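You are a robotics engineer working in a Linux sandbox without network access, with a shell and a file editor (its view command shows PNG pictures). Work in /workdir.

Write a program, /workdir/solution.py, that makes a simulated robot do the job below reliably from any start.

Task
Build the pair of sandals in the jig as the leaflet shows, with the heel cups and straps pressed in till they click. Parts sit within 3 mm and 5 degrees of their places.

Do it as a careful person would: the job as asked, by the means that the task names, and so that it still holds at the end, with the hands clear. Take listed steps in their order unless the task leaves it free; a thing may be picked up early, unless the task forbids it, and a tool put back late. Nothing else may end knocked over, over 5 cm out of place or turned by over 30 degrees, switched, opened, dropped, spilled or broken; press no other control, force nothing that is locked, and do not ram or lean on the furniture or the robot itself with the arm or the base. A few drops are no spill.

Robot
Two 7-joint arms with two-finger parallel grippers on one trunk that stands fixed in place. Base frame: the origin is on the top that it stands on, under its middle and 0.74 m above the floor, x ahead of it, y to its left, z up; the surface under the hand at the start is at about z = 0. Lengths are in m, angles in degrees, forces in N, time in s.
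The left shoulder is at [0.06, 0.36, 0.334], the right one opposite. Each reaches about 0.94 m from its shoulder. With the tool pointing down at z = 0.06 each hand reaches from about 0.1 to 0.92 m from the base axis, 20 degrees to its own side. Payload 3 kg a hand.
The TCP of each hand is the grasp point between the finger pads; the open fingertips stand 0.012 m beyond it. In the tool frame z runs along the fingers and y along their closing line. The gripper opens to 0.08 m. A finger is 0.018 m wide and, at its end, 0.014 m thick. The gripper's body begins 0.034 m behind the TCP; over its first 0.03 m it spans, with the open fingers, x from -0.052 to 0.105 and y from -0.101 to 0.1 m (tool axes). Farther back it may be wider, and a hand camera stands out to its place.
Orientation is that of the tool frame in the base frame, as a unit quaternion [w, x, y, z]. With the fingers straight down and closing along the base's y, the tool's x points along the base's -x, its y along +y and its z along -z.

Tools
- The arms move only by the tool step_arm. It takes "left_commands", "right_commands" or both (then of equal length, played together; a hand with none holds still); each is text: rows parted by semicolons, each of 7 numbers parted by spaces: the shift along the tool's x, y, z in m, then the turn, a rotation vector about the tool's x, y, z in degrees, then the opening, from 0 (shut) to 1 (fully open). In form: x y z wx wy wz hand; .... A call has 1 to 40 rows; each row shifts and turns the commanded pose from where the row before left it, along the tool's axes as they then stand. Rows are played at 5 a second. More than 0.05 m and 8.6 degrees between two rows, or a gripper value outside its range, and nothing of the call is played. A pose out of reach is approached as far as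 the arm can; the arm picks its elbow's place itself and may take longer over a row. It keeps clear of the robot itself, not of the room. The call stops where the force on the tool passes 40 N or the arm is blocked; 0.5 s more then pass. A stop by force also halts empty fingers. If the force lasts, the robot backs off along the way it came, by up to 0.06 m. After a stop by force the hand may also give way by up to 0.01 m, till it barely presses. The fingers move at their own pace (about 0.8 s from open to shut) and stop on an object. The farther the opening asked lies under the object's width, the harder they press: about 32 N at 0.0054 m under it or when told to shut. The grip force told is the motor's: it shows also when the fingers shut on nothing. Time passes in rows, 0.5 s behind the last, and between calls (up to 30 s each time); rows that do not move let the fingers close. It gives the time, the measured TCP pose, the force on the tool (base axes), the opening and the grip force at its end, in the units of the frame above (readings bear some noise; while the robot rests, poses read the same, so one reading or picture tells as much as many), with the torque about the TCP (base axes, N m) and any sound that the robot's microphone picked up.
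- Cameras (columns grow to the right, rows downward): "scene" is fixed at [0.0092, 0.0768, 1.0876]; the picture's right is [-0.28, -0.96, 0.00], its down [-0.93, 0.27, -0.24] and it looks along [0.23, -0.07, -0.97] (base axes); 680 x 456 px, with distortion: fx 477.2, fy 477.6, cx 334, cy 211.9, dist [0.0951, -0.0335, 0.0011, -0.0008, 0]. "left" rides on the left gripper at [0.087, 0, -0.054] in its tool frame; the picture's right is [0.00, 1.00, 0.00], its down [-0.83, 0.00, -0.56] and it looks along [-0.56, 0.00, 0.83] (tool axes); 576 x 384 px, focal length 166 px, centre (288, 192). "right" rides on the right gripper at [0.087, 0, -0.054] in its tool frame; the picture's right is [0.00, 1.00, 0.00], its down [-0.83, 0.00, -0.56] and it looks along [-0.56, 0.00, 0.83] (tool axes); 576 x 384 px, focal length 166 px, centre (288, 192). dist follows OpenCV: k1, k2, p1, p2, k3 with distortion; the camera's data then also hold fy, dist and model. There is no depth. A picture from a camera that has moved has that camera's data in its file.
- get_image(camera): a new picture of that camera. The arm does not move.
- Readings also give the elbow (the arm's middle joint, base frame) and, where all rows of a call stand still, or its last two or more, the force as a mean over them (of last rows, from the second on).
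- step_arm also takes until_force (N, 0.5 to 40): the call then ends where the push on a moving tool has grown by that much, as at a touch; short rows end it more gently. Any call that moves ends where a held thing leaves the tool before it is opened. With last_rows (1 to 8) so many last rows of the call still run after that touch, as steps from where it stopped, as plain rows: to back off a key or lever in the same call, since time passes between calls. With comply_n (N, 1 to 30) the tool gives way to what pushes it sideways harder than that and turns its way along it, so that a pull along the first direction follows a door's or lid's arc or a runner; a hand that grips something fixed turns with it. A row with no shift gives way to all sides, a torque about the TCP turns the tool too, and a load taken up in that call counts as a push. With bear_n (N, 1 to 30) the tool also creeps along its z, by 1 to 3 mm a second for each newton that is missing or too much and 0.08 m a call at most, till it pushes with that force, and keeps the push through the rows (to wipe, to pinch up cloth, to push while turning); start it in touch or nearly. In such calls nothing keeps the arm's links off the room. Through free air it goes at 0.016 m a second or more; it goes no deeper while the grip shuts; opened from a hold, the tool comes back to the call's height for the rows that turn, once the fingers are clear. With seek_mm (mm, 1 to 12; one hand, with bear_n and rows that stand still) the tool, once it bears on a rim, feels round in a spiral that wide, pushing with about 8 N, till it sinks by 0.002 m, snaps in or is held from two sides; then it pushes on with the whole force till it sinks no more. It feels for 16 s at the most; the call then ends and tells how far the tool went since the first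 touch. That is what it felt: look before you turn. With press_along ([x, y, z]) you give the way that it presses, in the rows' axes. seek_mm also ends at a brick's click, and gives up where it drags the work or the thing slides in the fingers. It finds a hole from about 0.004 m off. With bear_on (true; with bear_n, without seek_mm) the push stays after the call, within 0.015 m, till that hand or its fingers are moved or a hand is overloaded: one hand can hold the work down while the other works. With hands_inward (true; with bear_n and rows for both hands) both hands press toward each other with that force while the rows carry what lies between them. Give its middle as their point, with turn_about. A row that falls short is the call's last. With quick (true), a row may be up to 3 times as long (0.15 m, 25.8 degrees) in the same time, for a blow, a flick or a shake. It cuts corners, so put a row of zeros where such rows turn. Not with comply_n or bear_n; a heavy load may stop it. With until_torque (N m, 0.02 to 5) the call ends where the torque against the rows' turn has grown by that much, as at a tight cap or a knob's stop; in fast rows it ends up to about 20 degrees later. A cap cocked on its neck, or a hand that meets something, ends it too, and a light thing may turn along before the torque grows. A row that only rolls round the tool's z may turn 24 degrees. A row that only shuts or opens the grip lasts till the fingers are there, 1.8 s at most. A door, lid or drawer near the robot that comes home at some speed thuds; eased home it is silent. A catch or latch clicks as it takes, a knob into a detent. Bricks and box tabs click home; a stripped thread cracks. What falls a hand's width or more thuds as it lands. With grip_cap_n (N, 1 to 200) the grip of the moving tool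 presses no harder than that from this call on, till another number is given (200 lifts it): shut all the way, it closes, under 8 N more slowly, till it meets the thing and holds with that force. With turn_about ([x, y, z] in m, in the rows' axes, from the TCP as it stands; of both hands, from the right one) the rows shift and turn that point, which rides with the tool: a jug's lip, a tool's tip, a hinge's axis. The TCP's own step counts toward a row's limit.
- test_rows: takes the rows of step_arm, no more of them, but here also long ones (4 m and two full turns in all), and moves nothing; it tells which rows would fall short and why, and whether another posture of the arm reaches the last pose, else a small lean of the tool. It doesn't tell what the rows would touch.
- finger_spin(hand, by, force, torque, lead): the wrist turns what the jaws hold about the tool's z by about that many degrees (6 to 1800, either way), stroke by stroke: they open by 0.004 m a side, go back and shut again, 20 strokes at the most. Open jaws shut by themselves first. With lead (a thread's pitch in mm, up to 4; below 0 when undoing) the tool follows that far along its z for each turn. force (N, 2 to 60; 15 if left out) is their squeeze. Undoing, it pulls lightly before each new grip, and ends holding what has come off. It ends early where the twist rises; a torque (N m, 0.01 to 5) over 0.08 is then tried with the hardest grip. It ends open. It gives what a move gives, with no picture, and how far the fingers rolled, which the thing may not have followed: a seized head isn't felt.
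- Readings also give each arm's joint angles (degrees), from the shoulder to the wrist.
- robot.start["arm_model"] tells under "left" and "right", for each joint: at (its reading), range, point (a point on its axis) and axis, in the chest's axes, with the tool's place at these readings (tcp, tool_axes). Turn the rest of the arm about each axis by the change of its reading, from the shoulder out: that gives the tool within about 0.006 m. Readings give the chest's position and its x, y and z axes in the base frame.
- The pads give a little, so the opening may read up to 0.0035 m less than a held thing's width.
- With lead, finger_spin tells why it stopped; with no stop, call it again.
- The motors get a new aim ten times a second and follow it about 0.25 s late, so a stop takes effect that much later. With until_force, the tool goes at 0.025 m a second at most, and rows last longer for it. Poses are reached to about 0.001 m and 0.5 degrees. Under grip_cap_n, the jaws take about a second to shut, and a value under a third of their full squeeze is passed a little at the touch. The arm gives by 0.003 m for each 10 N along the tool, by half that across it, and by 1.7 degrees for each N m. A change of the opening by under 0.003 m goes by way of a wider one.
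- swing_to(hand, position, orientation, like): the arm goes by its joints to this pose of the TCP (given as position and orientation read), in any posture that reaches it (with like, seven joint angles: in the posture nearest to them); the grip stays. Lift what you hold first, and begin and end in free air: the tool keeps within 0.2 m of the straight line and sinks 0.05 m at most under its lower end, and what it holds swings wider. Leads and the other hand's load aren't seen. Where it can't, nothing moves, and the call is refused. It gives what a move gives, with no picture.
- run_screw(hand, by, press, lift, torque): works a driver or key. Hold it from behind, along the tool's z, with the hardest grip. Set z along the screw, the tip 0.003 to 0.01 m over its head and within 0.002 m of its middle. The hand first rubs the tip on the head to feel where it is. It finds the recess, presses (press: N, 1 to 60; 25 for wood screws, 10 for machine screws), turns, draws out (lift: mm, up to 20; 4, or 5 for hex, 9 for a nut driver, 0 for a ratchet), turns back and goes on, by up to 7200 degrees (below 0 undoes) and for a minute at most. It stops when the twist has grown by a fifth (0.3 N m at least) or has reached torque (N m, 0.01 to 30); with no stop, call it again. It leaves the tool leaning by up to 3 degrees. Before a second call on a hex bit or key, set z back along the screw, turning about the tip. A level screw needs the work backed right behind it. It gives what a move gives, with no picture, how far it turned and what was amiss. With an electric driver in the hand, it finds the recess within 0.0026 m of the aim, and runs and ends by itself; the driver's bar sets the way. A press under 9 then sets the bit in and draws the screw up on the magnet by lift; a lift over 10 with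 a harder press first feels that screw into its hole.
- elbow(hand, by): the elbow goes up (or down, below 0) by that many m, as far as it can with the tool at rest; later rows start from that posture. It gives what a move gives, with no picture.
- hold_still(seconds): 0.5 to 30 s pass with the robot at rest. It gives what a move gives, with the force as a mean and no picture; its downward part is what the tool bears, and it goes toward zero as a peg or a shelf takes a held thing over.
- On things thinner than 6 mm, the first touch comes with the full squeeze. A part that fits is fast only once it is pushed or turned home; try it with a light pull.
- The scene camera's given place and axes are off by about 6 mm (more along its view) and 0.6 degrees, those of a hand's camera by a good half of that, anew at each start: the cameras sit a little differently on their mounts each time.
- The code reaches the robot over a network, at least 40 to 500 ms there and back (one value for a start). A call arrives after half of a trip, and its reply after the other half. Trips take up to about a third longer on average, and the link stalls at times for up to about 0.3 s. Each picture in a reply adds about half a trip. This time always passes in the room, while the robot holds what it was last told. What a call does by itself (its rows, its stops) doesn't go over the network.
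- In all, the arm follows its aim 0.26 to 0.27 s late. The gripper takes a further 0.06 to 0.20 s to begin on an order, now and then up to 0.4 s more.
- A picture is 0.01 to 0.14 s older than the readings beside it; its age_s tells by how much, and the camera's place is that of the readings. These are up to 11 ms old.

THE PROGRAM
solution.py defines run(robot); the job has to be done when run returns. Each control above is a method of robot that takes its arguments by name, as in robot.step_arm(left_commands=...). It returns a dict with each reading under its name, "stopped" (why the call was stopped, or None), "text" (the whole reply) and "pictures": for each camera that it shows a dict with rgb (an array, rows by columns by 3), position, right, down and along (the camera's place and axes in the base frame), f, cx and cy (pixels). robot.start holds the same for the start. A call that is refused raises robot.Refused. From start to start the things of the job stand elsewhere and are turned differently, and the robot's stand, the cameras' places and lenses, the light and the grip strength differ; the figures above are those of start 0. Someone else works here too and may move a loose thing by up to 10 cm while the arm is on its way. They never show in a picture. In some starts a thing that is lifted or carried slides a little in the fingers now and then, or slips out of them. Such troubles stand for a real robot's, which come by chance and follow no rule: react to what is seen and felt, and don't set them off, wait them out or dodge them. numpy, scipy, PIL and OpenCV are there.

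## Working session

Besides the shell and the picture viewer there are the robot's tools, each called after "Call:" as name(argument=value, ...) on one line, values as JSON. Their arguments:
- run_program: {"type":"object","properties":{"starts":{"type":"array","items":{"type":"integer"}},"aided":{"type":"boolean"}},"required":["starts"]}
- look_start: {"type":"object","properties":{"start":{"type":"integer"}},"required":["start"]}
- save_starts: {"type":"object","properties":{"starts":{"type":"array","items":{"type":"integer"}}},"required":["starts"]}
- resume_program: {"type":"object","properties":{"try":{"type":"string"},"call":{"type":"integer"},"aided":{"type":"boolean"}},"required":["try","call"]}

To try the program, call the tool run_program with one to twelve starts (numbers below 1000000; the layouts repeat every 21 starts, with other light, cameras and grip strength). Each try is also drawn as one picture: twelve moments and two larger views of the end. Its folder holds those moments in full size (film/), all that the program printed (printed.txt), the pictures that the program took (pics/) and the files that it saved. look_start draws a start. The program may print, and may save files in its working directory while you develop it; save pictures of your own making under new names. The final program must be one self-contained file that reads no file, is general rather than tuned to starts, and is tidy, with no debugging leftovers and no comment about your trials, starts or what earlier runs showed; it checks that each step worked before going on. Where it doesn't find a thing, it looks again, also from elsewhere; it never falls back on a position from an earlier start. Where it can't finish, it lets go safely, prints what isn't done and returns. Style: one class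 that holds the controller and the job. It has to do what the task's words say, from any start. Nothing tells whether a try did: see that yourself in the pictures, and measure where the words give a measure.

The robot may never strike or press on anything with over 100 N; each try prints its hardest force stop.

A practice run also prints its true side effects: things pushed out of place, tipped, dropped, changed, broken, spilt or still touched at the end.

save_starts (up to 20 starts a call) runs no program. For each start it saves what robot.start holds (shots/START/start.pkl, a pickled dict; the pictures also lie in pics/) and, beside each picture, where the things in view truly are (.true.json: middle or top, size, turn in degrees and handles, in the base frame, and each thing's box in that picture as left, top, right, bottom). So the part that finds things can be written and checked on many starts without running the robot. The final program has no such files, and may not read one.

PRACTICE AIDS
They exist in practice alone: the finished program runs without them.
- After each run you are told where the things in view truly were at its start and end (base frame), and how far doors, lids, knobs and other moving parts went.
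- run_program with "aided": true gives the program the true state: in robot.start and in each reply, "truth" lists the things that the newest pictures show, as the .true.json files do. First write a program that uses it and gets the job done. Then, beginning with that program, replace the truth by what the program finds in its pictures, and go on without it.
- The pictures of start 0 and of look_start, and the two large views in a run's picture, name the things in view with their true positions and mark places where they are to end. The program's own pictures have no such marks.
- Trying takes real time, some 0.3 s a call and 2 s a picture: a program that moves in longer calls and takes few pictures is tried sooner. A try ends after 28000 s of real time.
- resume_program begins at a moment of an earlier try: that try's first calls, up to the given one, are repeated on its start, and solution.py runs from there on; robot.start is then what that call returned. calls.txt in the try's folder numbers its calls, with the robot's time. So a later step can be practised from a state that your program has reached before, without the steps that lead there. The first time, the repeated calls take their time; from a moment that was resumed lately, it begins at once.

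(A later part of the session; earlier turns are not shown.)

```bash
cd /workdir; cat src/20_vision.py
```

```text
# ---------------------------------------------------------------- pictures

def make_view(picture, blockers=(), hand=None):
    """A picture with its camera's pose as given, and the boxes (pose, corners) that may hide things in it."""
    given = frames(np.array(picture['position']), np.array(picture['down']), np.array(picture['along']))
    given[:3, :3] = Rotation.from_matrix(given[:3, :3]).as_matrix()
    return SimpleNamespace(
        covers=np.full(picture['rgb'].shape[:2], np.inf, np.float32),
        rgb=cv2.GaussianBlur(picture['rgb'].astype(np.float32), (0, 0), .5), given=given, pose=given, hand=hand,
        focal=picture['f'], centre=np.array([picture['cx'], picture['cy']]) - .5, blockers=list(blockers),
        fixed=list(blockers),
        bend=np.array(picture.get('dist', (0, 0)))[:2], size=np.array(picture['rgb'].shape[1::-1]), masks={})


def in_camera(view, points):
    return (points - view.pose[:3, 3]) @ view.pose[:3, :3]


def project(view, points):
    local = in_camera(view, points)
    flat = local[..., :2] / np.maximum(local[..., 2:], 1e-3)
    if view.bend.any():
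        square = np.minimum((flat ** 2).sum(-1, keepdims=True), 1)
        flat = flat * (1 + view.bend[0] * square + view.bend[1] * square ** 2)
    return view.centre + view.focal * flat


def hidden(view, points, margin=2):
    """Which points lie outside the picture or behind something known."""
    pixels = project(view, points)
    unseen = ((pixels < margin) | (pixels > view.size - 1 - margin)).any(-1)
    for pose, boxes in view.blockers:
        back = inv(pose)
        eye = apply(back, view.pose[None, :3, 3])[0]
        slow = np.float32(1 / (apply(back, points) - eye + 1e-9))[..., None, :]
        low, high = np.float32(boxes[:, 0] - eye) * slow, np.float32(boxes[:, 1] - eye) * slow
        enter, leave = np.minimum(low, high).max(-1), np.maximum(low, high).min(-1)
        unseen |= ((enter < leave) & (enter < 1) & (enter > 0)).any(-1)
    return unseen


def sample(image, pixels, smooth=cv2.INTER_LINEAR):
    count = pixels.size // 2
    padded = np.zeros((count // 256 + 1, 256, 2), np.float32)
    padded.reshape(-1, 2)[:count] = pixels.reshape(-1, 2)
    values = cv2.remap(image, padded, None, smooth, borderMode=cv2.BORDER_REPLICATE)
    return values.reshape((-1,) + image.shape[2:])[:count].reshape(pixels.shape[:-1] + image.shape[2:])


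def silhouette(view, pose, solids, scale=1):
    """The pixels that swept solids cover."""
    mask = np.zeros(view.size[::-1] * scale, np.uint8)
    for solid in solids:
        points = apply(pose, solid)
        if in_camera(view, points)[..., 2].min() > .01:
            corners = np.round(((project(view, points) + .5) * scale - .5) * 8).astype(np.int32)
            for pair in np.concatenate([corners[:-1], corners[1:]], 1):
                cv2.fillConvexPoly(mask, cv2.convexHull(pair), 1, shift=3)
    return mask


def covers(view, parts):
    """For each pixel, the distance beyond which these parts hide what lies there."""
    depth = np.full(view.size[::-1], np.inf, np.float32)
    for part in parts:
        mask = cv2.dilate(silhouette(view, part.pose, part.model.solids + part.model.posts), np.ones((5, 5))) > 0
        depth[mask] = np.minimum(depth[mask], in_camera(view, apply(part.pose, part.model.middle[None]))[0, 2])
    return depth


def unseen(view, points):
    return hidden(view, points) | (in_camera(view, points)[..., 2]
                                   > sample(view.covers, project(view, points), cv2.INTER_NEAREST))


# ---------------------------------------------------------------- fitting outlines

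# How far a fit may be expected to shift and turn a pose.
FREE = np.diag([.01, .01, .01, .3, .3, .3])
FLAT = np.diag([.01, .01, .005, .02, .02, .3])
LEVEL = np.diag([.01, .01, .001, .001, .001, .1])
SLIDING = np.diag([.004, .004, .0003, .0005, .0005, .03])
STEADY = np.diag([.002, .002, .0007, .01, .01, .04])
SEATED = np.diag([.001, .001, .0005, .004, .004, .01])
HELD = np.diag([.003, .001, .003, .02, .1, .03])      # in the tool's axes


def outline(view, model, pose):
    """The model's points that show on its outline: their indices, places, pixels and outward normals."""
    facing = (model.faces * (apply(inv(pose), view.pose[None, :3, 3]) - model.points)[:, None]).sum(-1)
    index = np.flatnonzero(facing[:, 0] * facing[:, 1] < 0)
    points = apply(pose, model.points[index])
    pixels = project(view, points)
    way, outward = (project(view, points + 1e-4 * step @ pose[:3, :3].T) - pixels
                    for step in (model.tangents[index], model.faces[index].sum(1)))
    normals = unit(way)[:, ::-1] * (1, -1)
    normals *= np.sign((normals * outward).sum(1, keepdims=True))
    shown = ~unseen(view, points)
    if model.solids:
        beside = pixels[:, None] + normals[:, None] * np.array([[.6], [1.5], [2.5]])
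        mask = silhouette(view, pose, model.solids + model.posts, 3)
        shown &= ~sample(mask, beside * 3 + 1, cv2.INTER_NEAREST).any(1)
    lengths = np.minimum(norm(way, axis=1) * model.spacing / 1e-4, 2)
    return index[shown], points[shown], pixels[shown], normals[shown], lengths[shown]


def edge_terms(view, model, pose, reach):
    """How far (pixels) the picture's edges lie from a model's outline, looking so many metres to each side."""
    index, points, pixels, normals, lengths = outline(view, model, pose)
    local = in_camera(view, points)
    reaches = np.clip(reach * view.focal / local[:, 2], 1.5, 14)
    offsets = np.linspace(-1, 1, 29) * reaches[:, None]
    inner, outer = (sample(view.rgb, pixels[:, None] + (offsets + side)[..., None] * normals[:, None], cv2.INTER_CUBIC)
                    for side in (-.6, .6))
    fall = inner - outer
    tinted = np.maximum((fall * model.tints[index, None]).sum(-1), 0)
    strength = tinted if reach > .002 else np.sqrt(np.minimum(tinted * 4, norm(fall, axis=-1)) * norm(fall, axis=-1))
    rows = np.arange(len(index))
    peak = np.clip((strength * np.exp(-.5 * (offsets / reaches[:, None]) ** 2)).argmax(1), 1, 27)
    for _ in range(3):
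        peak = np.clip(peak + np.argmax([strength[rows, peak + i] for i in (-1, 0, 1)], 0) - 1, 1, 27)
    before, best, after = (strength[rows, peak + i] for i in (-1, 0, 1))
    between = np.clip(.5 * (before - after) / np.minimum(before - 2 * best + after, -1e-6), -1, 1)
    clarity = np.clip(best / (2 + .03 * inner[rows, peak].mean(1)) - .5, 0, 1) * (best >= np.maximum(before, after))
    slopes = np.c_[normals, -(normals * local[:, :2]).sum(1) / local[:, 2]] * view.focal / local[:, 2:]
    turned = slopes @ view.pose[:3, :3].T
    return SimpleNamespace(
        offsets=offsets[rows, peak] + between * reaches / 14, weights=clarity * lengths, lengths=lengths,
        scales=reaches / 4, on_peg=model.on_peg[index], by_camera=-np.c_[slopes, np.cross(local, slopes)],
        by_pose=np.c_[turned, np.cross(points - pose[:3, 3], turned)])


def gathered(terms):
    return SimpleNamespace(**{name: np.concatenate([vars(term)[name] for term in terms]) for name in vars(terms[0])})


def robust_step(slopes, terms, spread, strayed):
    """The step that best explains the offsets, and its covariance; the unknowns are expected within a spread."""
    step, prior = np.zeros(len(spread)), inv(spread @ spread.T)
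    for loosened in (2, 1.4, 1, 1):
        weights = terms.weights / (1 + ((terms.offsets - slopes @ step) / terms.scales / loosened) ** 2) ** 2
        weighted = slopes.T * weights / terms.scales ** 2 / 8
        covariance = inv(weighted @ slopes + prior)
        step = covariance @ (weighted @ terms.offsets - prior @ strayed)
    return step, covariance


def spread_about(frame, spread, pose):
    """A spread that is given along and about a frame's axes, as shifts and turns of a pose."""
    axes = frame[:3, :3]
    return np.block([[axes, np.cross(axes.T, pose[:3, 3] - frame[:3, 3]).T], [0 * axes, axes]]) @ spread


def moved(poses, steps):
    """Poses shifted, and turned about their own origins, in the room's axes."""
    poses = poses.copy()
    poses[..., :3, :3] = Rotation.from_rotvec(steps[..., 3:6]).as_matrix() @ poses[..., :3, :3]
    poses[..., :3, 3] += steps[..., :3]
    return poses


def agreement(terms):
    """The share of an outline that lies on clear edges."""
    return (terms.weights * np.exp(-(terms.offsets / terms.scales / 2.2) ** 2)).sum() / (terms.lengths.sum() + 5)


def refine(views, model, pose, reach, spread):
    """Fits a thing's outline to the edges in some views, from coarse to fine."""
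    strayed = np.zeros(6)
    for near in np.repeat(np.geomspace(reach, .001, 2 + int(reach / .002)), 2):
        terms = gathered([edge_terms(view, model, pose, near) for view in views])
        step, covariance = robust_step(terms.by_pose, terms, spread, strayed)
        pose, strayed = moved(pose, step), strayed + step
    levers = apply(pose, model.cloud) - pose[:3, 3]
    carry = np.concatenate([np.broadcast_to(np.eye(3), (len(levers), 3, 3)), np.cross(levers[:, None], np.eye(3))], 2)
    doubt = math.sqrt(np.einsum('nij,jk,nik->n', carry, covariance, carry).max())
    return SimpleNamespace(pose=pose, score=agreement(terms), doubt=doubt, terms=terms)


def calibrate(views, model, jig, mounts):
    """Fits the jig's pose and the way the cameras sit on the hands to views of the jig."""
    spread = np.diag([.02, .02, .002, .001, .001, .1] + 2 * [.003, .003, .005, .006, .006, .006])
    strayed = np.r_[0, 0, vector_of(jig)[2:5], 0, np.concatenate([vector_of(mounts[hand]) for hand in HANDS])]
    for reach in np.repeat(np.geomspace(.009, .001, 6), 2):
        terms = [edge_terms(view, model, jig, reach) for view in views]
        slopes = np.vstack([np.hstack([term.by_pose] + [term.by_camera * (view.hand == hand) for hand in HANDS])
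                            for view, term in zip(views, terms)])
        step, _ = robust_step(slopes, gathered(terms), spread, strayed)
        jig, strayed = moved(jig, step), strayed + step
        mounts = {hand: mounts[hand] @ nudge(part) for hand, part in zip(HANDS, step[6:].reshape(2, 6))}
        for view in views:
            view.pose = view.given @ mounts[view.hand]
    return jig, mounts, [agreement(term) for term in terms]


# ---------------------------------------------------------------- searching

def colour_mask(view, kind):
    """The pixels that have a kind's colour, as against the wood in the same picture."""
    if not view.masks:
        red, green, blue = np.moveaxis(np.log(cv2.GaussianBlur(view.rgb, (0, 0), .6) + 6), -1, 0)
        wooden = red - blue >= min(.2, np.percentile(red - blue, 90))
        redness, yellowness, light = (shade - np.median(shade[wooden])
                                      for shade in (red + .55 * blue - 1.55 * green, green - blue, green))
        scarlet = cv2.morphologyEx(np.uint8(redness > .58), cv2.MORPH_OPEN, np.ones((2, 2)))
        scarlet = cv2.dilate(scarlet, np.ones((7, 7))) > 0
        found = {'outsole': (light < -.7) & (red - blue < .25),
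                 'midsole': (light > -.2) & (red - blue < .25) & (red - green > -.07),
                 'footbed': (light > -.7) & (red - blue > .4) & (yellowness < .6),
                 'cushion': (yellowness > .6) & (light > -1.2) & (redness < 0),
                 'heel cup': (redness > .16) & ~scarlet & (red - blue > .25),
                 'instep strap': (redness > .38) & scarlet,
                 'toe strap': (blue - red > .17) & (blue - green > .09) & (green - red > .03)
                 & (np.exp(blue) - np.exp(red) > 12)}
        for name, mask in found.items():
            view.masks[name] = cv2.medianBlur(cv2.morphologyEx(np.uint8(mask), cv2.MORPH_CLOSE, np.ones((3, 3))), 3) > 0
    return view.masks[kind]


def at_depth(view, pixels, depth):
    """The points behind pixels of a hand's camera."""
    rays = np.concatenate([(pixels - view.centre) / view.focal, np.ones(pixels.shape[:-1] + (1,))], -1)
    return rays * np.asarray(depth)[..., None] @ view.pose[:3, :3].T + view.pose[:3, 3]


def patch(view, kind, middle, radius):
    """What a view shows of a kind's colour round a point, and where it can't tell."""
    grid = np.stack(np.meshgrid(*map(np.arange, view.size)), -1)
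    depth, sight = in_camera(view, middle)[2], middle - view.pose[:3, 3]
    points = at_depth(view, grid[::2, ::2] + .5, depth - .004)
    inside = unit(points - view.pose[:3, 3]) @ unit(sight) > math.cos(math.atan2(radius, norm(sight)))
    blind = hidden(SimpleNamespace(**vars(view) | {'blockers': []}), points)
    blind[inside] = unseen(view, points[inside])
    inside, blind = (np.repeat(np.repeat(coarse, 2, 0), 2, 1) for coarse in (inside, blind))
    mask = colour_mask(view, kind) & inside & ~np.isfinite(view.covers)
    nearest = ndimage.distance_transform_edt(~(mask | blind), return_distances=False, return_indices=True)
    spots = grid[mask]
    return SimpleNamespace(view=view, mask=mask, blind=blind & ~mask, scale=depth / view.focal,
                           spots=np.float32(spots[np.random.default_rng(0).permutation(len(spots))[:48]]),
                           pull=np.float32(np.stack(nearest[::-1], -1) - grid))


def pulled(patches, model, poses, scale):
    """Moves many guessed poses a step nearer to the coloured pixels. Returns them, and how badly each fitted."""
    middles = poses @ shift(*model.middle)
    points = np.float32(apply(poses, model.body))
    levers = points - np.float32(middles[:, None, :3, 3])
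    matrix, vector, misfit = np.diag([.03] * 3 + [2e-5] * 3), 0, 0
    for area in patches:
        pixels = np.float32(project(area.view, points))
        misses = sample(area.pull, pixels, cv2.INTER_NEAREST) * area.scale
        pairs = [(levers, misses, 1 / points.shape[1])]
        if len(area.spots):
            nearest = ((pixels ** 2).sum(-1)[..., None] - 2 * pixels @ area.spots.T).argmin(1)[..., None]
            misses = (area.spots - np.take_along_axis(pixels, nearest, 1)) * area.scale
            misses *= np.maximum(1 - .002 / (norm(misses, axis=-1, keepdims=True) + 1e-9), 0)
            pairs.append((np.take_along_axis(levers, nearest, 1), misses, .6 / len(area.spots)))
        sight = unit(in_camera(area.view, middles[:, :3, 3].mean(0)))
        axes = (np.eye(3)[:2] - np.outer(sight[:2] / sight[2], (0, 0, 1))) @ area.view.pose[:3, :3].T
        for lever, miss, share in pairs:
            square = (miss ** 2).sum(-1) / scale ** 2
            misfit += share * (square / (1 + square)).sum(1)
            weights = share * np.where(square > 1e-3, 1 / (1 + square) ** 1.5, .1)
            for axis, part in zip(np.float32(axes), np.moveaxis(miss, -1, 0)):
                slopes = np.concatenate([np.broadcast_to(axis, lever.shape), np.cross(lever, axis)], -1)
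                weighted = np.swapaxes(slopes * weights[..., None], 1, 2)
                matrix, vector = matrix + weighted @ slopes, vector + weighted @ part[..., None]
    return moved(middles, np.linalg.solve(matrix, vector)[..., 0]) @ shift(*-model.middle), misfit


def overlap(patches, model, pose):
    """How well a pose's silhouettes match the coloured pixels in and next to them."""
    both = either = 0
    for area in patches:
        shape = silhouette(area.view, pose, model.solids)
        near = cv2.dilate(shape, np.ones((1 + 2 * round(.008 / area.scale),) * 2)) > 0
        shape = (shape > 0) & ~area.blind
        both += (shape & area.mask).sum() * area.scale ** 2
        either += (shape | area.mask & near).sum() * area.scale ** 2
    return both / (either + 5e-5)


def twins(model, pose):
    """The poses in which a part looks the same."""
    return np.array([pose @ turn('z', yaw) for yaw in range(0, 360, SYMMETRY.get(model.kind, 360))])


def apart(model, a, b):
    """How far a part's points lie apart between two poses."""
    points = np.array([(0, 0, -.008), (0, 0, .016)]) if model.kind == 'cushion' else model.cloud
    return norm(apply(twins(model, b), points) - apply(a, points), axis=-1).max(1).min()


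def nearest(views, point):
    """The views that show a point best: from near by and from above."""
    sharpness = [(view.pose[2, 3] - point[2]) / norm(view.pose[:3, 3] - point) ** 3 * ~hidden(view, point[None], 12)[0]
                 for view in views]
    return [views[i] for i in np.argsort(sharpness)[:-4:-1] if sharpness[i] > max(2, .15 * max(sharpness))]


def unrest(model, poses, bench):
    """How far, from 0 to 1, poses are from lying on the bench: sunk into it or floating over it."""
    if bench is None:
        return 0
    gaps = room_distance(apply(inv(bench) @ poses, np.vstack([model.body, model.tips])))
    sunk = np.maximum(-gaps[..., :len(model.body)].min(-1), -apply(inv(bench) @ poses, model.cloud)[..., 2].min(-1))
    return np.clip((np.maximum(sunk, gaps.min(-1)) - .002) / .008, 0, 1)


def fit_sole(views, model, pose, spread, reaches=(.007, .003)):
    """The pose of a sole that best fits its edges and its colour."""
    fits = [refine(views, model, pose, reach, spread) for reach in reaches]
    for fit in fits:
        points = apply(fit.pose, model.inside)
        coloured = np.concatenate([sample(np.uint8(colour_mask(view, model.kind)), project(view, points),
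                                          cv2.INTER_NEAREST)[~unseen(view, points)] for view in views])
        fit.score *= min(1, .3 + coloured.sum() / (len(coloured) + 1))
    return max(fits, key=lambda fit: fit.score)


def fit_leaning_sole(views, model, pose, about):
    """The same for a sole that may lean any way about a point."""
    for lean in (14, 7):
        leans = [turn('x', lean * a) @ turn('y', lean * b) for a, b in ((0, 0), (1, 0), (-1, 0), (0, 1), (0, -1))]
        fit = max((fit_sole(views, model, pose @ shift(*about) @ leaning @ shift(*-about), FREE, [.001 * lean])
                   for leaning in leans), key=lambda fit: fit.score)
        pose = fit.pose
    return fit


def fit_shaped(views, model, guesses, spread, bench=None):
    """The pose of a small part that best fits its colour and its edges, starting from one guess or from many."""
    patches = [patch(view, model.kind, apply(guesses, model.middle[None]).mean((0, 1)), .07) for view in views]
    over = shift(*model.middle) @ turn('x', 180) @ shift(*-model.middle)
    if len(guesses) > 1:
        for scale, rounds, keep in ((.012, 3, 130), (.007, 5, 30), (.004, 9, 60)):
            guesses = np.concatenate([guesses, guesses @ over]) if len(guesses) <= 30 else guesses
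            for _ in range(rounds):
                guesses, misfit = pulled(patches, model, guesses, scale)
            guesses = guesses[np.argsort(misfit + .08 * unrest(model, guesses, bench))[:keep]]
    distinct = []
    for pose in guesses:
        pose = pose @ over if model.kind == 'cushion' and pose[2, 2] < 0 else pose
        if len(distinct) < 7 and all(apart(model, pose, other) > .018 for other in distinct):
            distinct.append(pose)
    fits = [refine(views, model, pose, .005, spread) for pose in distinct]
    if model.kind == 'cushion':
        level = shift(*(distinct[0] @ shift(*model.middle))[:3, 3] - model.middle)
        fits.append(refine(views, model, level, .005, FLAT))
    for fit in fits:
        fit.score = (fit.score + overlap(patches, model, fit.pose)) / 2
    best = max(fits, key=lambda fit: fit.score - .1 * unrest(model, fit.pose, bench) + .04 * (fit.pose[2, 2] > .999))
    return fit_shaped(views, model, best.pose[None], spread) if len(guesses) > 1 else best


def any_way_up(model, middle):
    """Poses of a part turned every way about a point."""
    poses = np.tile(shift(*middle), (60 if model.kind == 'cushion' else 600, 1, 1))
    poses[:, :3, :3] = Rotation.random(len(poses), random_state=1).as_matrix()
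    return poses @ shift(*-model.middle)


def coloured_spots(views, kind, bench):
    """Places on the bench where the views show a patch of a kind's colour, the surest first."""
    spots = []
    for view in views:
        mask = colour_mask(view, kind) & np.isinf(view.covers)
        _, _, stats, middles = cv2.connectedComponentsWithStats(np.uint8(mask))
        rays = at_depth(view, middles[1:], 1) - view.pose[:3, 3]
        depths = (view.pose[2, 3] - .033) / np.maximum(-rays[:, 2], 1e-3)
        areas = stats[1:, cv2.CC_STAT_AREA] * (depths / view.focal) ** 2
        points = view.pose[:3, 3] + rays * depths[:, None]
        spots += list(points[(areas > 1e-4) & (areas < 6e-3) & (stats[1:, cv2.CC_STAT_AREA] > 15) & (points[:, 0] > 0)
                             & (room_distance(apply(inv(bench), points)) > -.01)])
    spots = np.reshape(spots, (-1, 3))
    alike = norm(spots[:, None] - spots, axis=-1) < .03
    looks = sum(~unseen(view, spots) for view in views)
    order = np.argsort(-np.minimum(alike.sum(1), looks + 1) / (looks + 1.5))
    return thinned((alike @ spots / alike.sum(1, keepdims=True))[order], .025)


def search_flat(views, model, frame, extent, yaws):
    """Likely poses of a flat thing that lies level round a frame: where its outline meets the most edges."""
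    cell, height = .003, model.outline[0, 2]
    rim = int(norm(model.outline[:, :2], axis=1).max() / cell) + 2
    plane = np.stack(np.meshgrid(*(np.arange(-n - rim * cell, n + rim * cell, cell) for n in extent), height), -1)[:, :, 0]
    points, scores = apply(frame, plane), 0
    on_top = model.points[:, 2] > height - 1e-4
    shades = [cv2.GaussianBlur(np.log(sample(view.rgb, project(view, points)) + 10), (0, 0), .8) for view in views]
    shown = np.array([cv2.erode(cv2.resize(np.uint8(~unseen(view, points[1::3, 1::3])), plane.shape[1::-1]),
                                np.ones((3, 3))) for view in views])
    shown = shown * np.array([norm(points - view.pose[:3, 3], axis=-1) ** -4 for view in views])
    for tint in np.unique(model.tints, axis=0):
        down, right = np.gradient(np.array(shades) @ tint, axis=(1, 2))
        slopes = shown * (right + 1j * down) / (np.hypot(right, down) + .025)
        edges = np.complex64(slopes.sum(0) / (shown.sum(0) + 1e-3))
        chosen = on_top & (model.tints == tint).all(1)
        stencils = np.zeros((len(yaws), 2 * rim + 1, 2 * rim + 1), np.complex64)
        for stencil, spin in zip(stencils, np.exp(1j * np.radians(yaws))):
            places = np.round(spin * (model.points[chosen] @ (1, 1j, 0)) / cell) + rim * (1 + 1j)
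            inward = -spin * (unit(model.faces[chosen].sum(1)[:, :2]) @ (1, 1j))
            np.add.at(stencil, (places.imag.astype(int), places.real.astype(int)), inward)
        scores = scores + np.array([signal.correlate(edges, stencil, 'valid', 'fft').real for stencil in stencils])
    best, guesses = scores.max(0), []
    for _ in range(4):
        row, column = np.unravel_index(best.argmax(), best.shape)
        guesses.append(frame @ shift(*plane[row + rim, column + rim, :2]) @ turn('z', yaws[scores[:, row, column].argmax()]))
        best[max(row - 8, 0):row + 9, max(column - 8, 0):column + 9] = -np.inf
    return np.array(guesses)
```

```bash
cd /workdir; cat src/30_motion.py
```

```text
# ---------------------------------------------------------------- the robot and the job

BACK = .035          # how far behind a grasp the open hand starts and ends
LOOSE = .008         # how much wider than a part the fingers must be able to open
HOVER = .018         # how far over its holes or the jig's pins a part is first held
CRUISE = .075        # the height that a hand keeps where it has nothing to do lower down
HANDOVER = 160       # what passing a part between the hands costs, against an awkward grip or posture


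class SandalMaker:
    """The controller of the two arms and their cameras, and the job."""

    def __init__(self, robot):
        self.robot = robot
        self.state = dict(robot.start)
        self.rng = np.random.default_rng(1)
        models = make_models()
        self.aim = {hand: self.tool(hand) for hand in HANDS}
        self.opening = {hand: WIDEST for hand in HANDS}
        self.mount = {hand: np.eye(4) for hand in HANDS}     # how each camera really sits on its hand
        self.held = {hand: None for hand in HANDS}
        self.refused = {hand: np.full((1, 7), np.inf) for hand in HANDS}
        self.bench, self.jig, self.jig_model = None, None, jig_model()
        self.parts = [SimpleNamespace(kind=kind, side=side, model=models[kind, side], pose=np.eye(4), known=False,
                                      sure=False, clicked=False, rest=None,
                                      failures=np.zeros(len(models[kind, side].grasps.costs)))
                      for kind in STEPS for side in HANDS]
        self.heard = ''

    # ------------------------------------------------------------ readings

    def tool(self, hand):
        w, x, y, z = self.state[hand + '_orientation']
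        pose = shift(*self.state[hand + '_position'])
        pose[:3, :3] = Rotation.from_quat([x, y, z, w]).as_matrix()
        return pose

    def joints(self, hand):
        return np.array(self.state[hand + '_joint angles'], float)

    def width(self, hand):
        return self.state[hand + '_grip_width']

    def take(self, reply):
        """Notes a reply's readings and sounds; what a hand holds moves with it. Returns why it was stopped."""
        self.state.update(reply)
        self.heard += ' %s' % reply.get('heard', '')
        for hand, part in self.held.items():
            if part:
                part.pose = self.tool(hand) @ part.in_hand
        return reply['stopped']

    # ------------------------------------------------------------ clearances

    def room_gap(self, points):
        return room_distance(apply(inv(self.bench), points))

    def load(self, hand):
        """Points on what the hand holds, in the tool's frame."""
        part = self.held[hand]
        return apply(part.in_hand, part.model.cloud) if part else np.zeros((0, 3))

    def robot_balls(self, hand, alone):
        other = [] if alone else [np.c_[forward(OTHER[hand], self.joints(OTHER[hand]))[1], RADII]]
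        return np.vstack([FEET, MAST] + other)

    def hand_gap(self, hand, tools, opening, skip=None, load=None, alone=False):
        """The hand's and its load's least distance from everything but its own arm, at each tool pose."""
        tools = np.reshape(tools, (-1, 4, 4))
        opening = np.broadcast_to(opening, len(tools))
        points = apply(tools, hand_points(opening))
        gaps = self.room_gap(points).min(1)
        clouds = [apply(self.jig, JIG_BALLS[:, :3]), apply(self.bench, RACK_POINTS)] + [
            apply(part.pose, part.model.cloud) for part in self.parts
            if part.known and part is not skip and part is not self.held[hand]]
        if not alone:
            clouds.append(apply(self.tool(OTHER[hand]), hand_points(self.width(OTHER[hand]))))
        small = np.vstack(clouds)
        small = np.c_[small, np.r_[JIG_BALLS[:, 3], np.zeros(len(small) - len(JIG_BALLS))]]
        large = self.robot_balls(hand, alone)
        balls = np.vstack([small, large])
        for chunk in np.array_split(np.flatnonzero(gaps > -.002), len(tools) // 40 + 1):
            if len(chunk):
                span = points[chunk].reshape(-1, 3)
                near = balls[box_distance(balls[:, :3], [(span.min(0), span.max(0))]) - balls[:, 3] < .05]
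                apart = hand_distance(apply(inv(tools[chunk]), near[:, :3]), opening[chunk]) - near[:, 3]
                gaps[chunk] = np.minimum(gaps[chunk], apart.min(1, initial=1))
        if load is not None and len(load):
            carried = apply(tools, load)
            apart = cKDTree(small[:, :3]).query(carried, distance_upper_bound=.04)[0] - .003
            gaps = np.minimum(gaps, np.minimum(apart, self.room_gap(carried)).min(1))
            gaps = np.minimum(gaps, ball_gaps(carried[:, ::4], np.zeros(len(load[::4])), large[:, :3], large[:, 3]))
        return gaps

    def arm_gap(self, hand, joints, alone=False):
        """The links' least distance from the robot itself and from the room, in each posture."""
        tools, middles = forward(hand, joints)
        large = self.robot_balls(hand, alone)
        free, outer, inner = LINK_OF >= 2, LINK_OF >= 4, LINK_OF <= 1
        gaps = [ball_gaps(middles[:, free], RADII[free], large[:, :3], large[:, 3]),
                ball_gaps(middles[:, outer], RADII[outer], middles[:, inner], RADII[inner]),
                (box_distance(apply(inv(tools), middles[:, LINK_OF <= 3]), PALM) - RADII[LINK_OF <= 3]).min(1),
                (np.minimum(self.room_gap(middles[:, free]), middles[:, free, 2] - .055) - RADII[free]).min(1)]
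        if not alone:
            local = apply(inv(self.tool(OTHER[hand])), middles[:, free])
            gaps.append((hand_distance(local, self.width(OTHER[hand])) - RADII[free]).min(1))
        return np.min(gaps, 0)

    def lowest(self, hand, tools):
        return apply(tools, np.vstack([hand_points(self.width(hand)), self.load(hand)]))[..., 2].min(-1)

    def clearance(self, hand, joints):
        return np.minimum(self.arm_gap(hand, joints),
                          self.hand_gap(hand, forward(hand, joints)[0], self.width(hand), load=self.load(hand)))

    def postures(self, hand, tools, start=None, alone=False):
        """The best posture for each tool pose, and its cost (infinite where there is none)."""
        tools = np.reshape(tools, (-1, 4, 4))
        start = self.joints(hand) if start is None else start
        index, joints = inverse(hand, tools)
        best, costs = np.zeros((len(tools), 7)), np.full(len(tools), np.inf)
        if len(index):
            apart = self.arm_gap(hand, joints, alone)
            spare = np.minimum(joints - LIMITS[:, 0], LIMITS[:, 1] - joints)
            cost = (.25 * np.abs(joints - start).max(1) + np.abs(joints - READY) @ [.06, .06, .12, 0, .12, .04, .03]
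                    + 2000 * np.maximum(.03 - apart, 0) + np.maximum(10 - spare, 0).sum(1) * 2
                    + .5 * np.maximum(np.abs(joints[:, 4]) - 90, 0))
            cost[(apart < .006) | (np.abs(joints[:, None] - self.refused[hand]).max(2).min(1) < 8)] = np.inf
            order = np.argsort(-cost)
            best[index[order]], costs[index[order]] = joints[order], cost[order]
        return best, costs

    def nearby(self, hand, tool, joints, alone=False):
        """The clear posture for a tool pose that lies next to a given posture, or None."""
        _, found = inverse(hand, tool, joints[6] + np.arange(-30, 30.1, 1.5))
        found = found[np.abs(found - joints).max(1) < 45]
        if not len(found):
            return None
        apart = self.arm_gap(hand, found, alone)
        cost = norm(found - joints, axis=1) + 2000 * np.maximum(.012 - apart, 0)
        return found[cost.argmin()] if apart[cost.argmin()] > .003 else None

    # ------------------------------------------------------------ motion

    def swing(self, hand, tool, like=None):
        """One move by the joints, which ends more exactly than rows do."""
        x, y, z, w = Rotation.from_matrix(tool[:3, :3]).as_quat().tolist()
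        like = self.joints(hand) if like is None else like
        try:
            reply = self.robot.swing_to(hand=hand, position=tool[:3, 3].tolist(), orientation=[w, x, y, z],
                                        like=like.tolist())
        except self.robot.Refused:
            return False
        stopped = self.take(reply)
        self.aim[hand] = self.tool(hand) if stopped else tool
        self.check_hold(hand)
        if stopped or gap(self.tool(hand), tool)[0] > .006:
            raise RuntimeError('the %s arm did not get where it was sent (%s)' % (hand, stopped))
        return True

    def route(self, hand, goal):
        """Postures that lead clear of everything to a goal: straight, over the top, or by two growing trees."""
        start = self.joints(hand)
        ends = np.array([start, goal])
        allowed = np.minimum(self.clearance(hand, ends) - .002, .018)
        floor = np.minimum(self.lowest(hand, forward(hand, ends)[0]) - .004, CRUISE)

        def free(a, b):
            way = np.linspace(a, b, int(np.abs(b - a).max() / 2.5) + 2)
            away = np.maximum(np.abs(way[:, None] - ends).max(2) - 4, 0)
            high = self.lowest(hand, forward(hand, way)[0]) >= np.minimum(floor + .002 * away, CRUISE).min(1)
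            return high.all() and (self.clearance(hand, way) >= np.minimum(allowed + .0006 * away, .018).min(1)).all()

        def shortened(path):
            while len(path) > 1:
                step = next(i for i in range(len(path) - 1, 0, -1) if i == 1 or free(path[0], path[i]))
                path = path[step:]
                yield path[0]

        if free(start, goal):
            return [goal]
        trees = [[[start]], [[goal]]]
        raised = [self.nearby(hand, shift(z=rise) @ forward(hand, end)[0], end) for rise in (.05, .1) for end in ends]
        for attempt in range(260):
            near, far = trees[attempt % 2], trees[1 - attempt % 2]
            if attempt < len(raised) and raised[attempt] is not None:
                wish = raised[attempt]
            else:
                between = start + (goal - start) * self.rng.uniform(-.1, 1.1)
                wish = between + (READY - between) * self.rng.uniform(0, .8) + self.rng.normal(0, 8 + attempt / 8, 7)
            path = min(near, key=lambda branch: norm(branch[-1] - wish))
            step = np.clip(wish, *LIMITS.T) - path[-1]
            new = path[-1] + step * min(1, (50 if attempt % 4 < 2 else 20) / np.abs(step).max(initial=1))
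            if free(path[-1], new):
                near.append(path + [new])
                other = min(far, key=lambda branch: norm(branch[-1] - new))
                if free(new, other[-1]):
                    whole = path + [new] + other[::-1]
                    return list(shortened(whole[::-1] if attempt % 2 else whole))
        return None

    def travel(self, hand, goal, needed=True):
        """Takes the arm to a posture. Returns whether it got there."""
        for _ in range(3):
            if np.abs(goal - self.joints(hand)).max() < .3:
                return True
            path = self.route(hand, goal)
            if path is None:
                break
            for a, b in zip([self.joints(hand)] + path, path):
                way = np.linspace(a, b, int((np.abs(b - a) / [75, 60, 75, 60, 90, 90, 130]).max()) + 2)[1:]
                if not all(self.swing(hand, forward(hand, joints)[0], joints) for joints in way):
                    break
            else:
                return True
        self.refused[hand] = np.vstack([self.refused[hand], goal])
        if needed:
            raise RuntimeError('the %s arm found no way to its goal' % hand)
        return False

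    def rows(self, hand, steps, **options):
        """Plays steps (tool frame) with the fingers as they were last told. Returns why it was stopped."""
        text = ';'.join(' '.join('%.5f' % value for value in (*step[:3], *np.degrees(step[3:]),
                                                              self.opening[hand] / WIDEST)) for step in steps)
        return self.take(self.robot.step_arm(**{hand + '_commands': text}, **options))

    def glide(self, hand, tool, pace=.02, **options):
        """A straight move, at so many metres a row. Returns why it was stopped."""
        start = self.aim[hand]
        whole, (length, angle) = vector_of(inv(start) @ tool), gap(start, tool)
        count = min(40, math.ceil(max(length / pace, angle / 6, 1)))
        way = [start @ nudge(whole * i / count) for i in range(count + 1)]
        stopped = self.rows(hand, [vector_of(inv(a) @ b) for a, b in zip(way, way[1:])], **options)
        self.aim[hand] = tool
        if stopped:
            gone = vector_of(inv(start) @ self.tool(hand))[:3] @ whole[:3] / max(length ** 2, 1e-9)
            self.aim[hand] = start @ nudge(whole * np.clip(gone, -1, 1))
        self.check_hold(hand)
        return stopped

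    def set_fingers(self, hand, opening):
        """Opens the fingers so wide, or shuts them at 0. Returns how wide they then are."""
        self.opening[hand] = min(opening, WIDEST)
        if abs(self.width(hand) - opening) > .001 or not opening:
            self.rows(hand, [np.zeros(6)])
        return self.width(hand)

    def check_hold(self, hand):
        part = self.held[hand]
        if part and self.width(hand) < max(.4 * part.width, part.width - .008):
            self.held[hand], part.known = None, False
            raise RuntimeError('the %s slipped out of the %s hand' % (part.model.kind, hand))

    def park(self, hand):
        """Takes an arm out of the other's way."""
        rests = READY + np.array([(out, lean, 0, bend, 0, 0, 0) for out in (-15, 0, 12)
                                  for lean, bend in ((0, 0), (-15, -5))])
        rest = rests[np.argmax(np.minimum(self.clearance(hand, rests), .04))]
        if np.abs(rest - self.joints(hand)).max() > 10:
            self.travel(hand, rest)

    # ------------------------------------------------------------ looking

    def robot_boxes(self):
        """The arms' feet and the hands as boxes that hide what is behind them."""
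        return [(np.eye(4), both_sides([((-.09, .29, 0), (.125, .43, .3))]))] + [
            (self.tool(hand), np.delete(hand_boxes(self.width(hand)), (2, 3), 0) + [[-.0007], [.0007]])
            for hand in HANDS]

    def bench_boxes(self, skip=None):
        """The same for the bench, the jig's pins and the soles that are held or lie in the jig."""
        return [(self.bench, BENCH[1:] + [[.0015], [-.0015]]), (self.jig, PINS)] + [
            (part.pose, part.model.boxes) for part in self.in_jig() + list(self.held.values())
            if part and part.kind in SOLES and part is not skip]

    def picture(self, camera):
        view = make_view(self.robot.get_image(camera=camera)['pictures'][camera], self.robot_boxes(), camera)
        view.pose = view.given @ self.mount.get(camera, np.eye(4))
        return view

    def look(self, hand, points, distance, others=(), steepest=90, flattest=35, margin=.022):
        """Takes a hand's camera to a clear view of some points, unlike the other views, and takes a picture."""
        target, count, draw = points.mean(0), 1200, self.rng.uniform
        still = [boxes for boxes in self.robot_boxes() if gap(boxes[0], self.tool(hand))[0] > 0]
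        still += self.bench_boxes()[:2]
        for farthest in (1.4, 1.8, 2.4):
            around, up = draw(0, 2 * np.pi, count), np.radians(draw(flattest, steepest, count))
            toward = -np.c_[np.cos(around) * np.cos(up), np.sin(around) * np.cos(up), np.sin(up)]
            ranges = distance * draw(.9, farthest, count)
            tools = frames(target - toward * ranges[:, None], unit(np.cross(toward, draw(-1, 1, (count, 3)))), toward)
            tools[:, :3, :3] = tools[:, :3, :3] @ Rotation.from_euler('yx', draw((-.25, -.35), (.25, -.1), (count, 2))).as_matrix()
            tools = tools @ inv(LENS)
            costs = 100 * ranges / distance
            for view in others:
                between = np.degrees(np.arccos(np.clip(toward @ unit(target - view.pose[:3, 3]), -1, 1)))
                costs += 2.5 * np.maximum(np.maximum(55 - between, between - 125), 0)
            keep = np.flatnonzero(self.lowest(hand, tools) > CRUISE)
            keep = keep[np.argsort(costs[keep])[:500]]
            keep = keep[self.hand_gap(hand, tools[keep], self.width(hand), load=self.load(hand)) > margin][:200]
            joints, posture_costs = self.postures(hand, tools[keep])
            costs = costs[keep] + posture_costs + np.where(self.arm_gap(hand, joints) < margin - .015, np.inf, 0)
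            best = np.argsort(costs)[:40]
            for i in best:
                trial = SimpleNamespace(pose=tools[keep[i]] @ LENS, focal=166, centre=np.array([288, 192]),
                                        size=np.array([576, 330]), bend=np.zeros(2), blockers=still)
                costs[i] += 250 * hidden(trial, points).mean()
            for i in best[np.argsort(costs[best])[:3]]:
                if np.isfinite(costs[i]) and self.travel(hand, joints[i], needed=False):
                    return self.picture(hand)
        raise RuntimeError('the %s hand finds no place to look from' % hand)
```

```bash
cd /workdir; sed -n 1,270p src/40_job.py
```

```text
    # ------------------------------------------------------------ finding things

    def find_jig(self):
        """Finds the jig roughly from above, drawing the hands up and aside where they hide it."""
        for _ in range(3):
            for hand in HANDS:
                self.glide(hand, shift(-.05, .03 * SIDE[hand], .05) @ self.aim[hand], .04, until_force=15)
            if self.spot_jig([self.picture('scene')], shift(.4), (.3, .4)):
                self.bench = self.jig
                return
        raise RuntimeError('the jig is not to be seen')

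    def spot_jig(self, views, around, extent):
        guesses = search_flat(views, self.jig_model, around, extent, np.arange(-30, 31, 3))
        fit = max((refine(views, self.jig_model, pose, .007, LEVEL) for pose in guesses), key=lambda fit: fit.score)
        self.note('jig', fit.score, vector_of(fit.pose))
        if fit.score > .5:
            self.move_jig(fit.pose)
        return fit.score > .5

    def move_jig(self, pose):
        """Notes where the jig, which stands loose, now is, and with it what lies in it."""
        for part in self.in_jig():
            part.pose = pose @ inv(self.jig) @ part.pose
        self.jig = pose

    def in_jig(self):
        return [part for part in self.parts if part.known and not self.holder(part)
                and (np.abs((inv(self.jig) @ part.pose)[:2, 3]) < .1).all()]

    def check_jig(self, views):
        """Measures the jig anew in some views. Returns whether it is there."""
        self.uncover(None, views)
        x, y, _, _, _, yaw = vector_of(inv(self.bench) @ self.jig)
        fit = refine(views, self.jig_model, self.bench @ nudge([x, y, 0, 0, 0, yaw]), .005, SLIDING)
        self.note('jig check', fit.score, 'doubt', fit.doubt * 1e3, vector_of(inv(self.jig) @ fit.pose) * 1e3)
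        if fit.score > .4:
            self.move_jig(fit.pose)
        return fit.score > .4

    def locate_jig(self, hand):
        """Looks for the jig from above with one hand."""
        self.park(OTHER[hand])
        views = []
        for _ in range(4):
            views = views[-1:] + [self.look(hand, apply(self.jig, self.jig_model.cloud[::8]), .22, views, flattest=60)]
            if len(views) > 1 and (self.check_jig(views) or self.spot_jig(views, self.jig, (.12, .12))):
                return
        raise RuntimeError('the jig is not to be found')

    def calibrate(self):
        """Looks at the jig from all round with each hand, to learn its place and how the cameras sit."""
        for _ in range(3):
            near, far = [], []
            for hand in HANDS:
                self.park(OTHER[hand])
                for taken in range(5):
                    near.append(self.look(hand, apply(self.jig, self.jig_model.cloud[::8] * (.8, .8, 1)), .2,
                                          near[len(near) - taken:][-3:], flattest=50 if taken else 70))
                    if len(near) == 1 and self.spot_jig(near, self.jig, (.12, .12)):
                        self.bench = self.jig
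                far += self.scan(hand)
            jig, mounts, scores = calibrate(near + far, self.jig_model, self.jig, self.mount)
            self.note('calibrated', np.array(scores), vector_of(jig), *(vector_of(mounts[hand]) for hand in HANDS))
            if min(np.median(np.reshape(scores[:len(near)], (2, -1)), 1)) > .6:
                self.bench, self.jig, self.mount = jig, jig, mounts
                return far
        raise RuntimeError('the jig could not be measured')

    def scan(self, hand):
        """Pictures of a hand's half of the bench."""
        area = np.array([(a, b, .03) for a in (-.05, .05) for b in (-.07, .07)])
        return [self.look(hand, apply(self.bench @ shift(x, y * SIDE[hand]), area), .24, flattest=62)
                for x, y in ((-.19, .08), (-.16, .33), (-.12, .5), (.05, .45), (.04, .22))]

    def survey(self, part):
        """Looks over the whole bench for a part."""
        views = []
        for hand in HANDS if part.pose[1, 3] > 0 else HANDS[::-1]:
            self.park(OTHER[hand])
            views += self.scan(hand)
            if self.search(part, views):
                return

    def uncover(self, part, views):
        """Notes in the views where other things hide a part."""
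        for view in views:
            view.covers = covers(view, [other for other in self.parts if other.known and other is not part])
            view.blockers = view.fixed + self.bench_boxes(part)

    def is_taken(self, part, pose):
        """Whether the other part of the same kind is known to be at this place."""
        other, middle = self.part(part.kind, OTHER[part.side]), shift(*part.model.middle)
        return other.known and gap(other.pose @ middle, pose @ middle)[0] < (.04 if part.kind in SOLES else .016)

    def accept(self, part, fit, least):
        """Takes a fit for a part's pose, if it is good enough."""
        self.note('fit', part.side, part.kind, fit.score, 'doubt', fit.doubt * 1e3, 'moved',
                  apart(part.model, fit.pose, part.pose) * 1e3, part=part, fit=fit)
        if fit.score < least or self.is_taken(part, fit.pose):
            return False
        part.pose, part.known = fit.pose, True
        if self.holder(part):
            part.in_hand = inv(self.tool(self.holder(part))) @ part.pose
        return True

    def follow(self, part, views, spread=None, least=.6):
        """Fits a part to views, starting where it is thought to be. Returns whether it is there."""
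        self.uncover(part, views)
        self.views = views
        if spread is None and self.holder(part):
            spread = spread_about(self.tool(self.holder(part)), HELD, part.pose)
        elif spread is None:
            spread = FLAT if part.kind in SOLES else FREE
        if part.kind in SOLES:
            return self.accept(part, fit_sole(views, part.model, part.pose, spread), least)
        return self.accept(part, fit_shaped(views, part.model, part.pose[None], spread), least)

    def search(self, part, views):
        """Searches views for a part, wherever it lies on the bench. Returns whether it was found."""
        self.uncover(part, views)
        self.views = views
        if part.kind not in SOLES:
            return any(self.accept(part, fit_shaped(nearest(views, spot), part.model, any_way_up(part.model, spot),
                                                    FREE, self.bench), .48)
                       for spot in coloured_spots(views, part.kind, self.bench)[:4] if nearest(views, spot))
        fits, all_round = [], np.arange(0, 360, 6)
        for height, yaws in ((.017, np.arange(-12, 13, 4)), (.02, all_round), (.003, all_round), (.037, all_round)):
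            fits += [fit_sole(nearest(views, pose[:3, 3]), part.model, pose, FLAT)
                     for pose in search_flat(views, part.model, self.bench @ shift(z=height), (.25, .56), yaws)
                     if nearest(views, pose[:3, 3]) and not self.is_taken(part, pose)]
            fits.sort(key=lambda fit: -fit.score)
            if fits and self.accept(part, fits[0], .6):
                return True
        return any(self.accept(part, fit_leaning_sole(nearest(views, fit.pose[:3, 3]), part.model, fit.pose, np.zeros(3)), .55)
                   for fit in fits[:3] if nearest(views, fit.pose[:3, 3]))

    def locate(self, part):
        """Measures a part from near by, and looks for it farther off where it has gone."""
        holder = self.holder(part)
        for _ in range(2):
            if not part.known:
                self.survey(part)
            if not part.known:
                break
            hand = OTHER[holder] if holder else HANDS[int(part.pose[1, 3] < 0)]
            views = [self.picture(holder)] if holder else []
            if not holder:
                self.park(OTHER[hand])
            for _ in range(4):
                views = views[-2:] + [self.look(hand, apply(part.pose, part.model.cloud[::6]), .155, views, flattest=20 if holder else 40)]
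                if len(views) > 1:
                    if self.follow(part, views) or self.refit(part, views):
                        return
                    if not holder and self.search(part, views[-2:]):
                        views = views[-1:]
            part.known, holder = False, self.lose(part)
        raise RuntimeError('a %s is not to be found' % part.kind)

    def refit(self, part, views):
        """Fits a part that may have turned far where it is."""
        holder = self.holder(part)
        if part.kind in SOLES:
            about = inv(part.in_hand)[:3, 3] * (1, 1, 0) if holder else np.zeros(3)
            return self.accept(part, fit_leaning_sole(views, part.model, part.pose, about), .6)
        guesses = any_way_up(part.model, apply(part.pose, part.model.middle[None])[0])
        return self.accept(part, fit_shaped(views, part.model, guesses, FREE, None if holder else self.bench), .6)

    def holder(self, part):
        return next((hand for hand in HANDS if self.held[hand] is part), None)

    def lose(self, part):
        if self.holder(part):
            self.held[self.holder(part)] = None

    # ------------------------------------------------------------ choosing grips

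    def seat(self, part):
        """Where a part belongs: soles between the jig's pins, the rest on their footbed."""
        x, y, z = SEATS[part.kind]
        base = self.jig if part.kind in SOLES else self.part('footbed', part.side).pose
        return base @ shift(x, y * SIDE[part.side], z)

    def part(self, kind, side):
        return next(part for part in self.parts if (part.kind, part.side) == (kind, side))

    def way_gap(self, hand, tools, openings, part, alone):
        """The open hand's least clearance on its way in to each tool pose, or out of it."""
        gaps = np.where(tools[:, 2, 2] < .5, np.inf, -1)
        for back in (0, .012, BACK):
            left = gaps > 0
            if left.any():
                gaps[left] = np.minimum(gaps[left], self.hand_gap(
                    hand, tools[left] @ shift(z=-back), openings[left], part, alone=alone))
        return gaps

    def placings(self, hand, part, grips, widths):
        """For each grip (tool pose in the part's frame), the best way to bring the part home with it."""
        best = SimpleNamespace(costs=np.full(len(grips), np.inf), twins=np.zeros((len(grips), 4, 4)),
                               early=np.zeros(len(grips)), joints=np.zeros((len(grips), 7)))
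        for twin in twins(part.model, np.eye(4)):
            tools, untried = self.seat(part) @ twin @ grips, np.arange(len(grips))
            for early in (0, .003, .006, .011) if part.kind in PEGGED else (0, .003, .006):
                gaps = self.way_gap(hand, shift(z=early) @ tools[untried], widths[untried] + LOOSE, part, True)
                clear, gaps, untried = untried[gaps > .001], gaps[gaps > .001], untried[gaps <= .001]
                joints, costs = self.postures(hand, shift(z=ENTRY[part.kind] + HOVER) @ tools[clear], READY, True)
                costs += 4000 * early + 6000 * np.maximum(.004 - gaps, 0) + 40 * (1 + tools[clear, 2, 2])
                better = costs < best.costs[clear]
                for values, new in zip(vars(best).values(), (costs[better], twin, early, joints[better])):
                    values[clear[better]] = new
        return best

    def next_grips(self, part, grip, opening, costs):
        """The other hand's grips that keep clear of a grip and its way out, the cheapest first."""
        grasps, order = part.model.grasps, np.argsort(costs)[:30]
        order = order[np.isfinite(costs[order])]
        between, gaps = inv(grip) @ grasps.tools[order], np.inf
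        for first, second in ((0, 0), (0, .015), (0, BACK), (.015, 0), (BACK, 0)):
            poses = shift(z=first) @ between @ shift(z=-second)
            gaps = np.minimum(gaps, np.minimum(
                hand_distance(apply(poses, hand_points(grasps.openings[order])), opening).min(1),
                hand_distance(apply(inv(poses), hand_points(opening)), grasps.openings[order]).min(1)))
        return order[gaps > .003]

    def plan_pick(self, part):
        """The hand, grasp and posture from which a part best gets home, by way of the other hand if need be."""
        grasps, giver = part.model.grasps, self.holder(part)
        tools = part.pose @ grasps.tools
        onward = {hand: self.placings(hand, part, grasps.tools, grasps.widths).costs for hand in HANDS}
        plans = []
        for hand in [OTHER[giver]] if giver else HANDS:
            gaps = self.way_gap(hand, tools, grasps.openings, part, not giver)
            clear = np.flatnonzero(gaps > .001)
            joints, costs = self.postures(hand, tools[clear], self.joints(hand), not giver)
            costs += grasps.costs[clear] + 8000 * np.maximum(.005 - gaps[clear], 0) + part.failures[clear]
            plans += [(cost + min(onward[hand][i], 900), hand, i, posture) for cost, i, posture in zip(costs, clear, joints)]
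            passed = onward[OTHER[hand]] + grasps.costs
            for k in np.argsort(costs)[:25]:
                if costs[k] + HANDOVER + passed.min() < min(plan[0] for plan in plans):
                    following = self.next_grips(part, grasps.tools[clear[k]], grasps.openings[clear[k]], passed)
                    plans += [(costs[k] + HANDOVER + passed[j], hand, clear[k], joints[k]) for j in following[:1]]
        for cost, hand, index, posture in sorted(plans, key=lambda plan: plan[0])[:12]:
            before = self.nearby(hand, tools[index] @ shift(z=-BACK), posture, not giver) if cost < np.inf else None
            if before is not None:
                self.note('pick plan', hand, index, cost, 'onward', onward[hand][index], 'width', grasps.widths[index], 'tool z', tools[index, :3, 2])
                return hand, index, before
        raise RuntimeError('there is no room to grip a %s' % part.kind)

    # ------------------------------------------------------------ handling

    def pick(self, part):
        """Takes a part from the bench or from the other hand."""
        giver, grasps = self.holder(part), part.model.grasps
        hand, index, before = self.plan_pick(part)
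        part.failures[index] += 30
        if not giver:
            self.park(OTHER[hand])
        self.travel(hand, before)
        self.set_fingers(hand, grasps.openings[index])
        if not self.follow(part, [self.picture(camera) for camera in (hand, giver) if camera], STEADY, .5):
            part.sure = False
            raise RuntimeError('the %s is not where it was' % part.kind)
        part.sure, tool = False, part.pose @ grasps.tools[index]
        self.align(hand, tool @ shift(z=-.022))
        self.glide(hand, tool, .003, until_force=4)
        if gap(self.tool(hand), tool)[0] > .004:
            raise RuntimeError('the fingers met something on their way to the %s' % part.kind)
        width = self.set_fingers(hand, 0)
        self.note('gripped', hand, width, grasps.widths[index], vector_of(inv(tool) @ self.tool(hand)), self.state[hand + '_force'])
```

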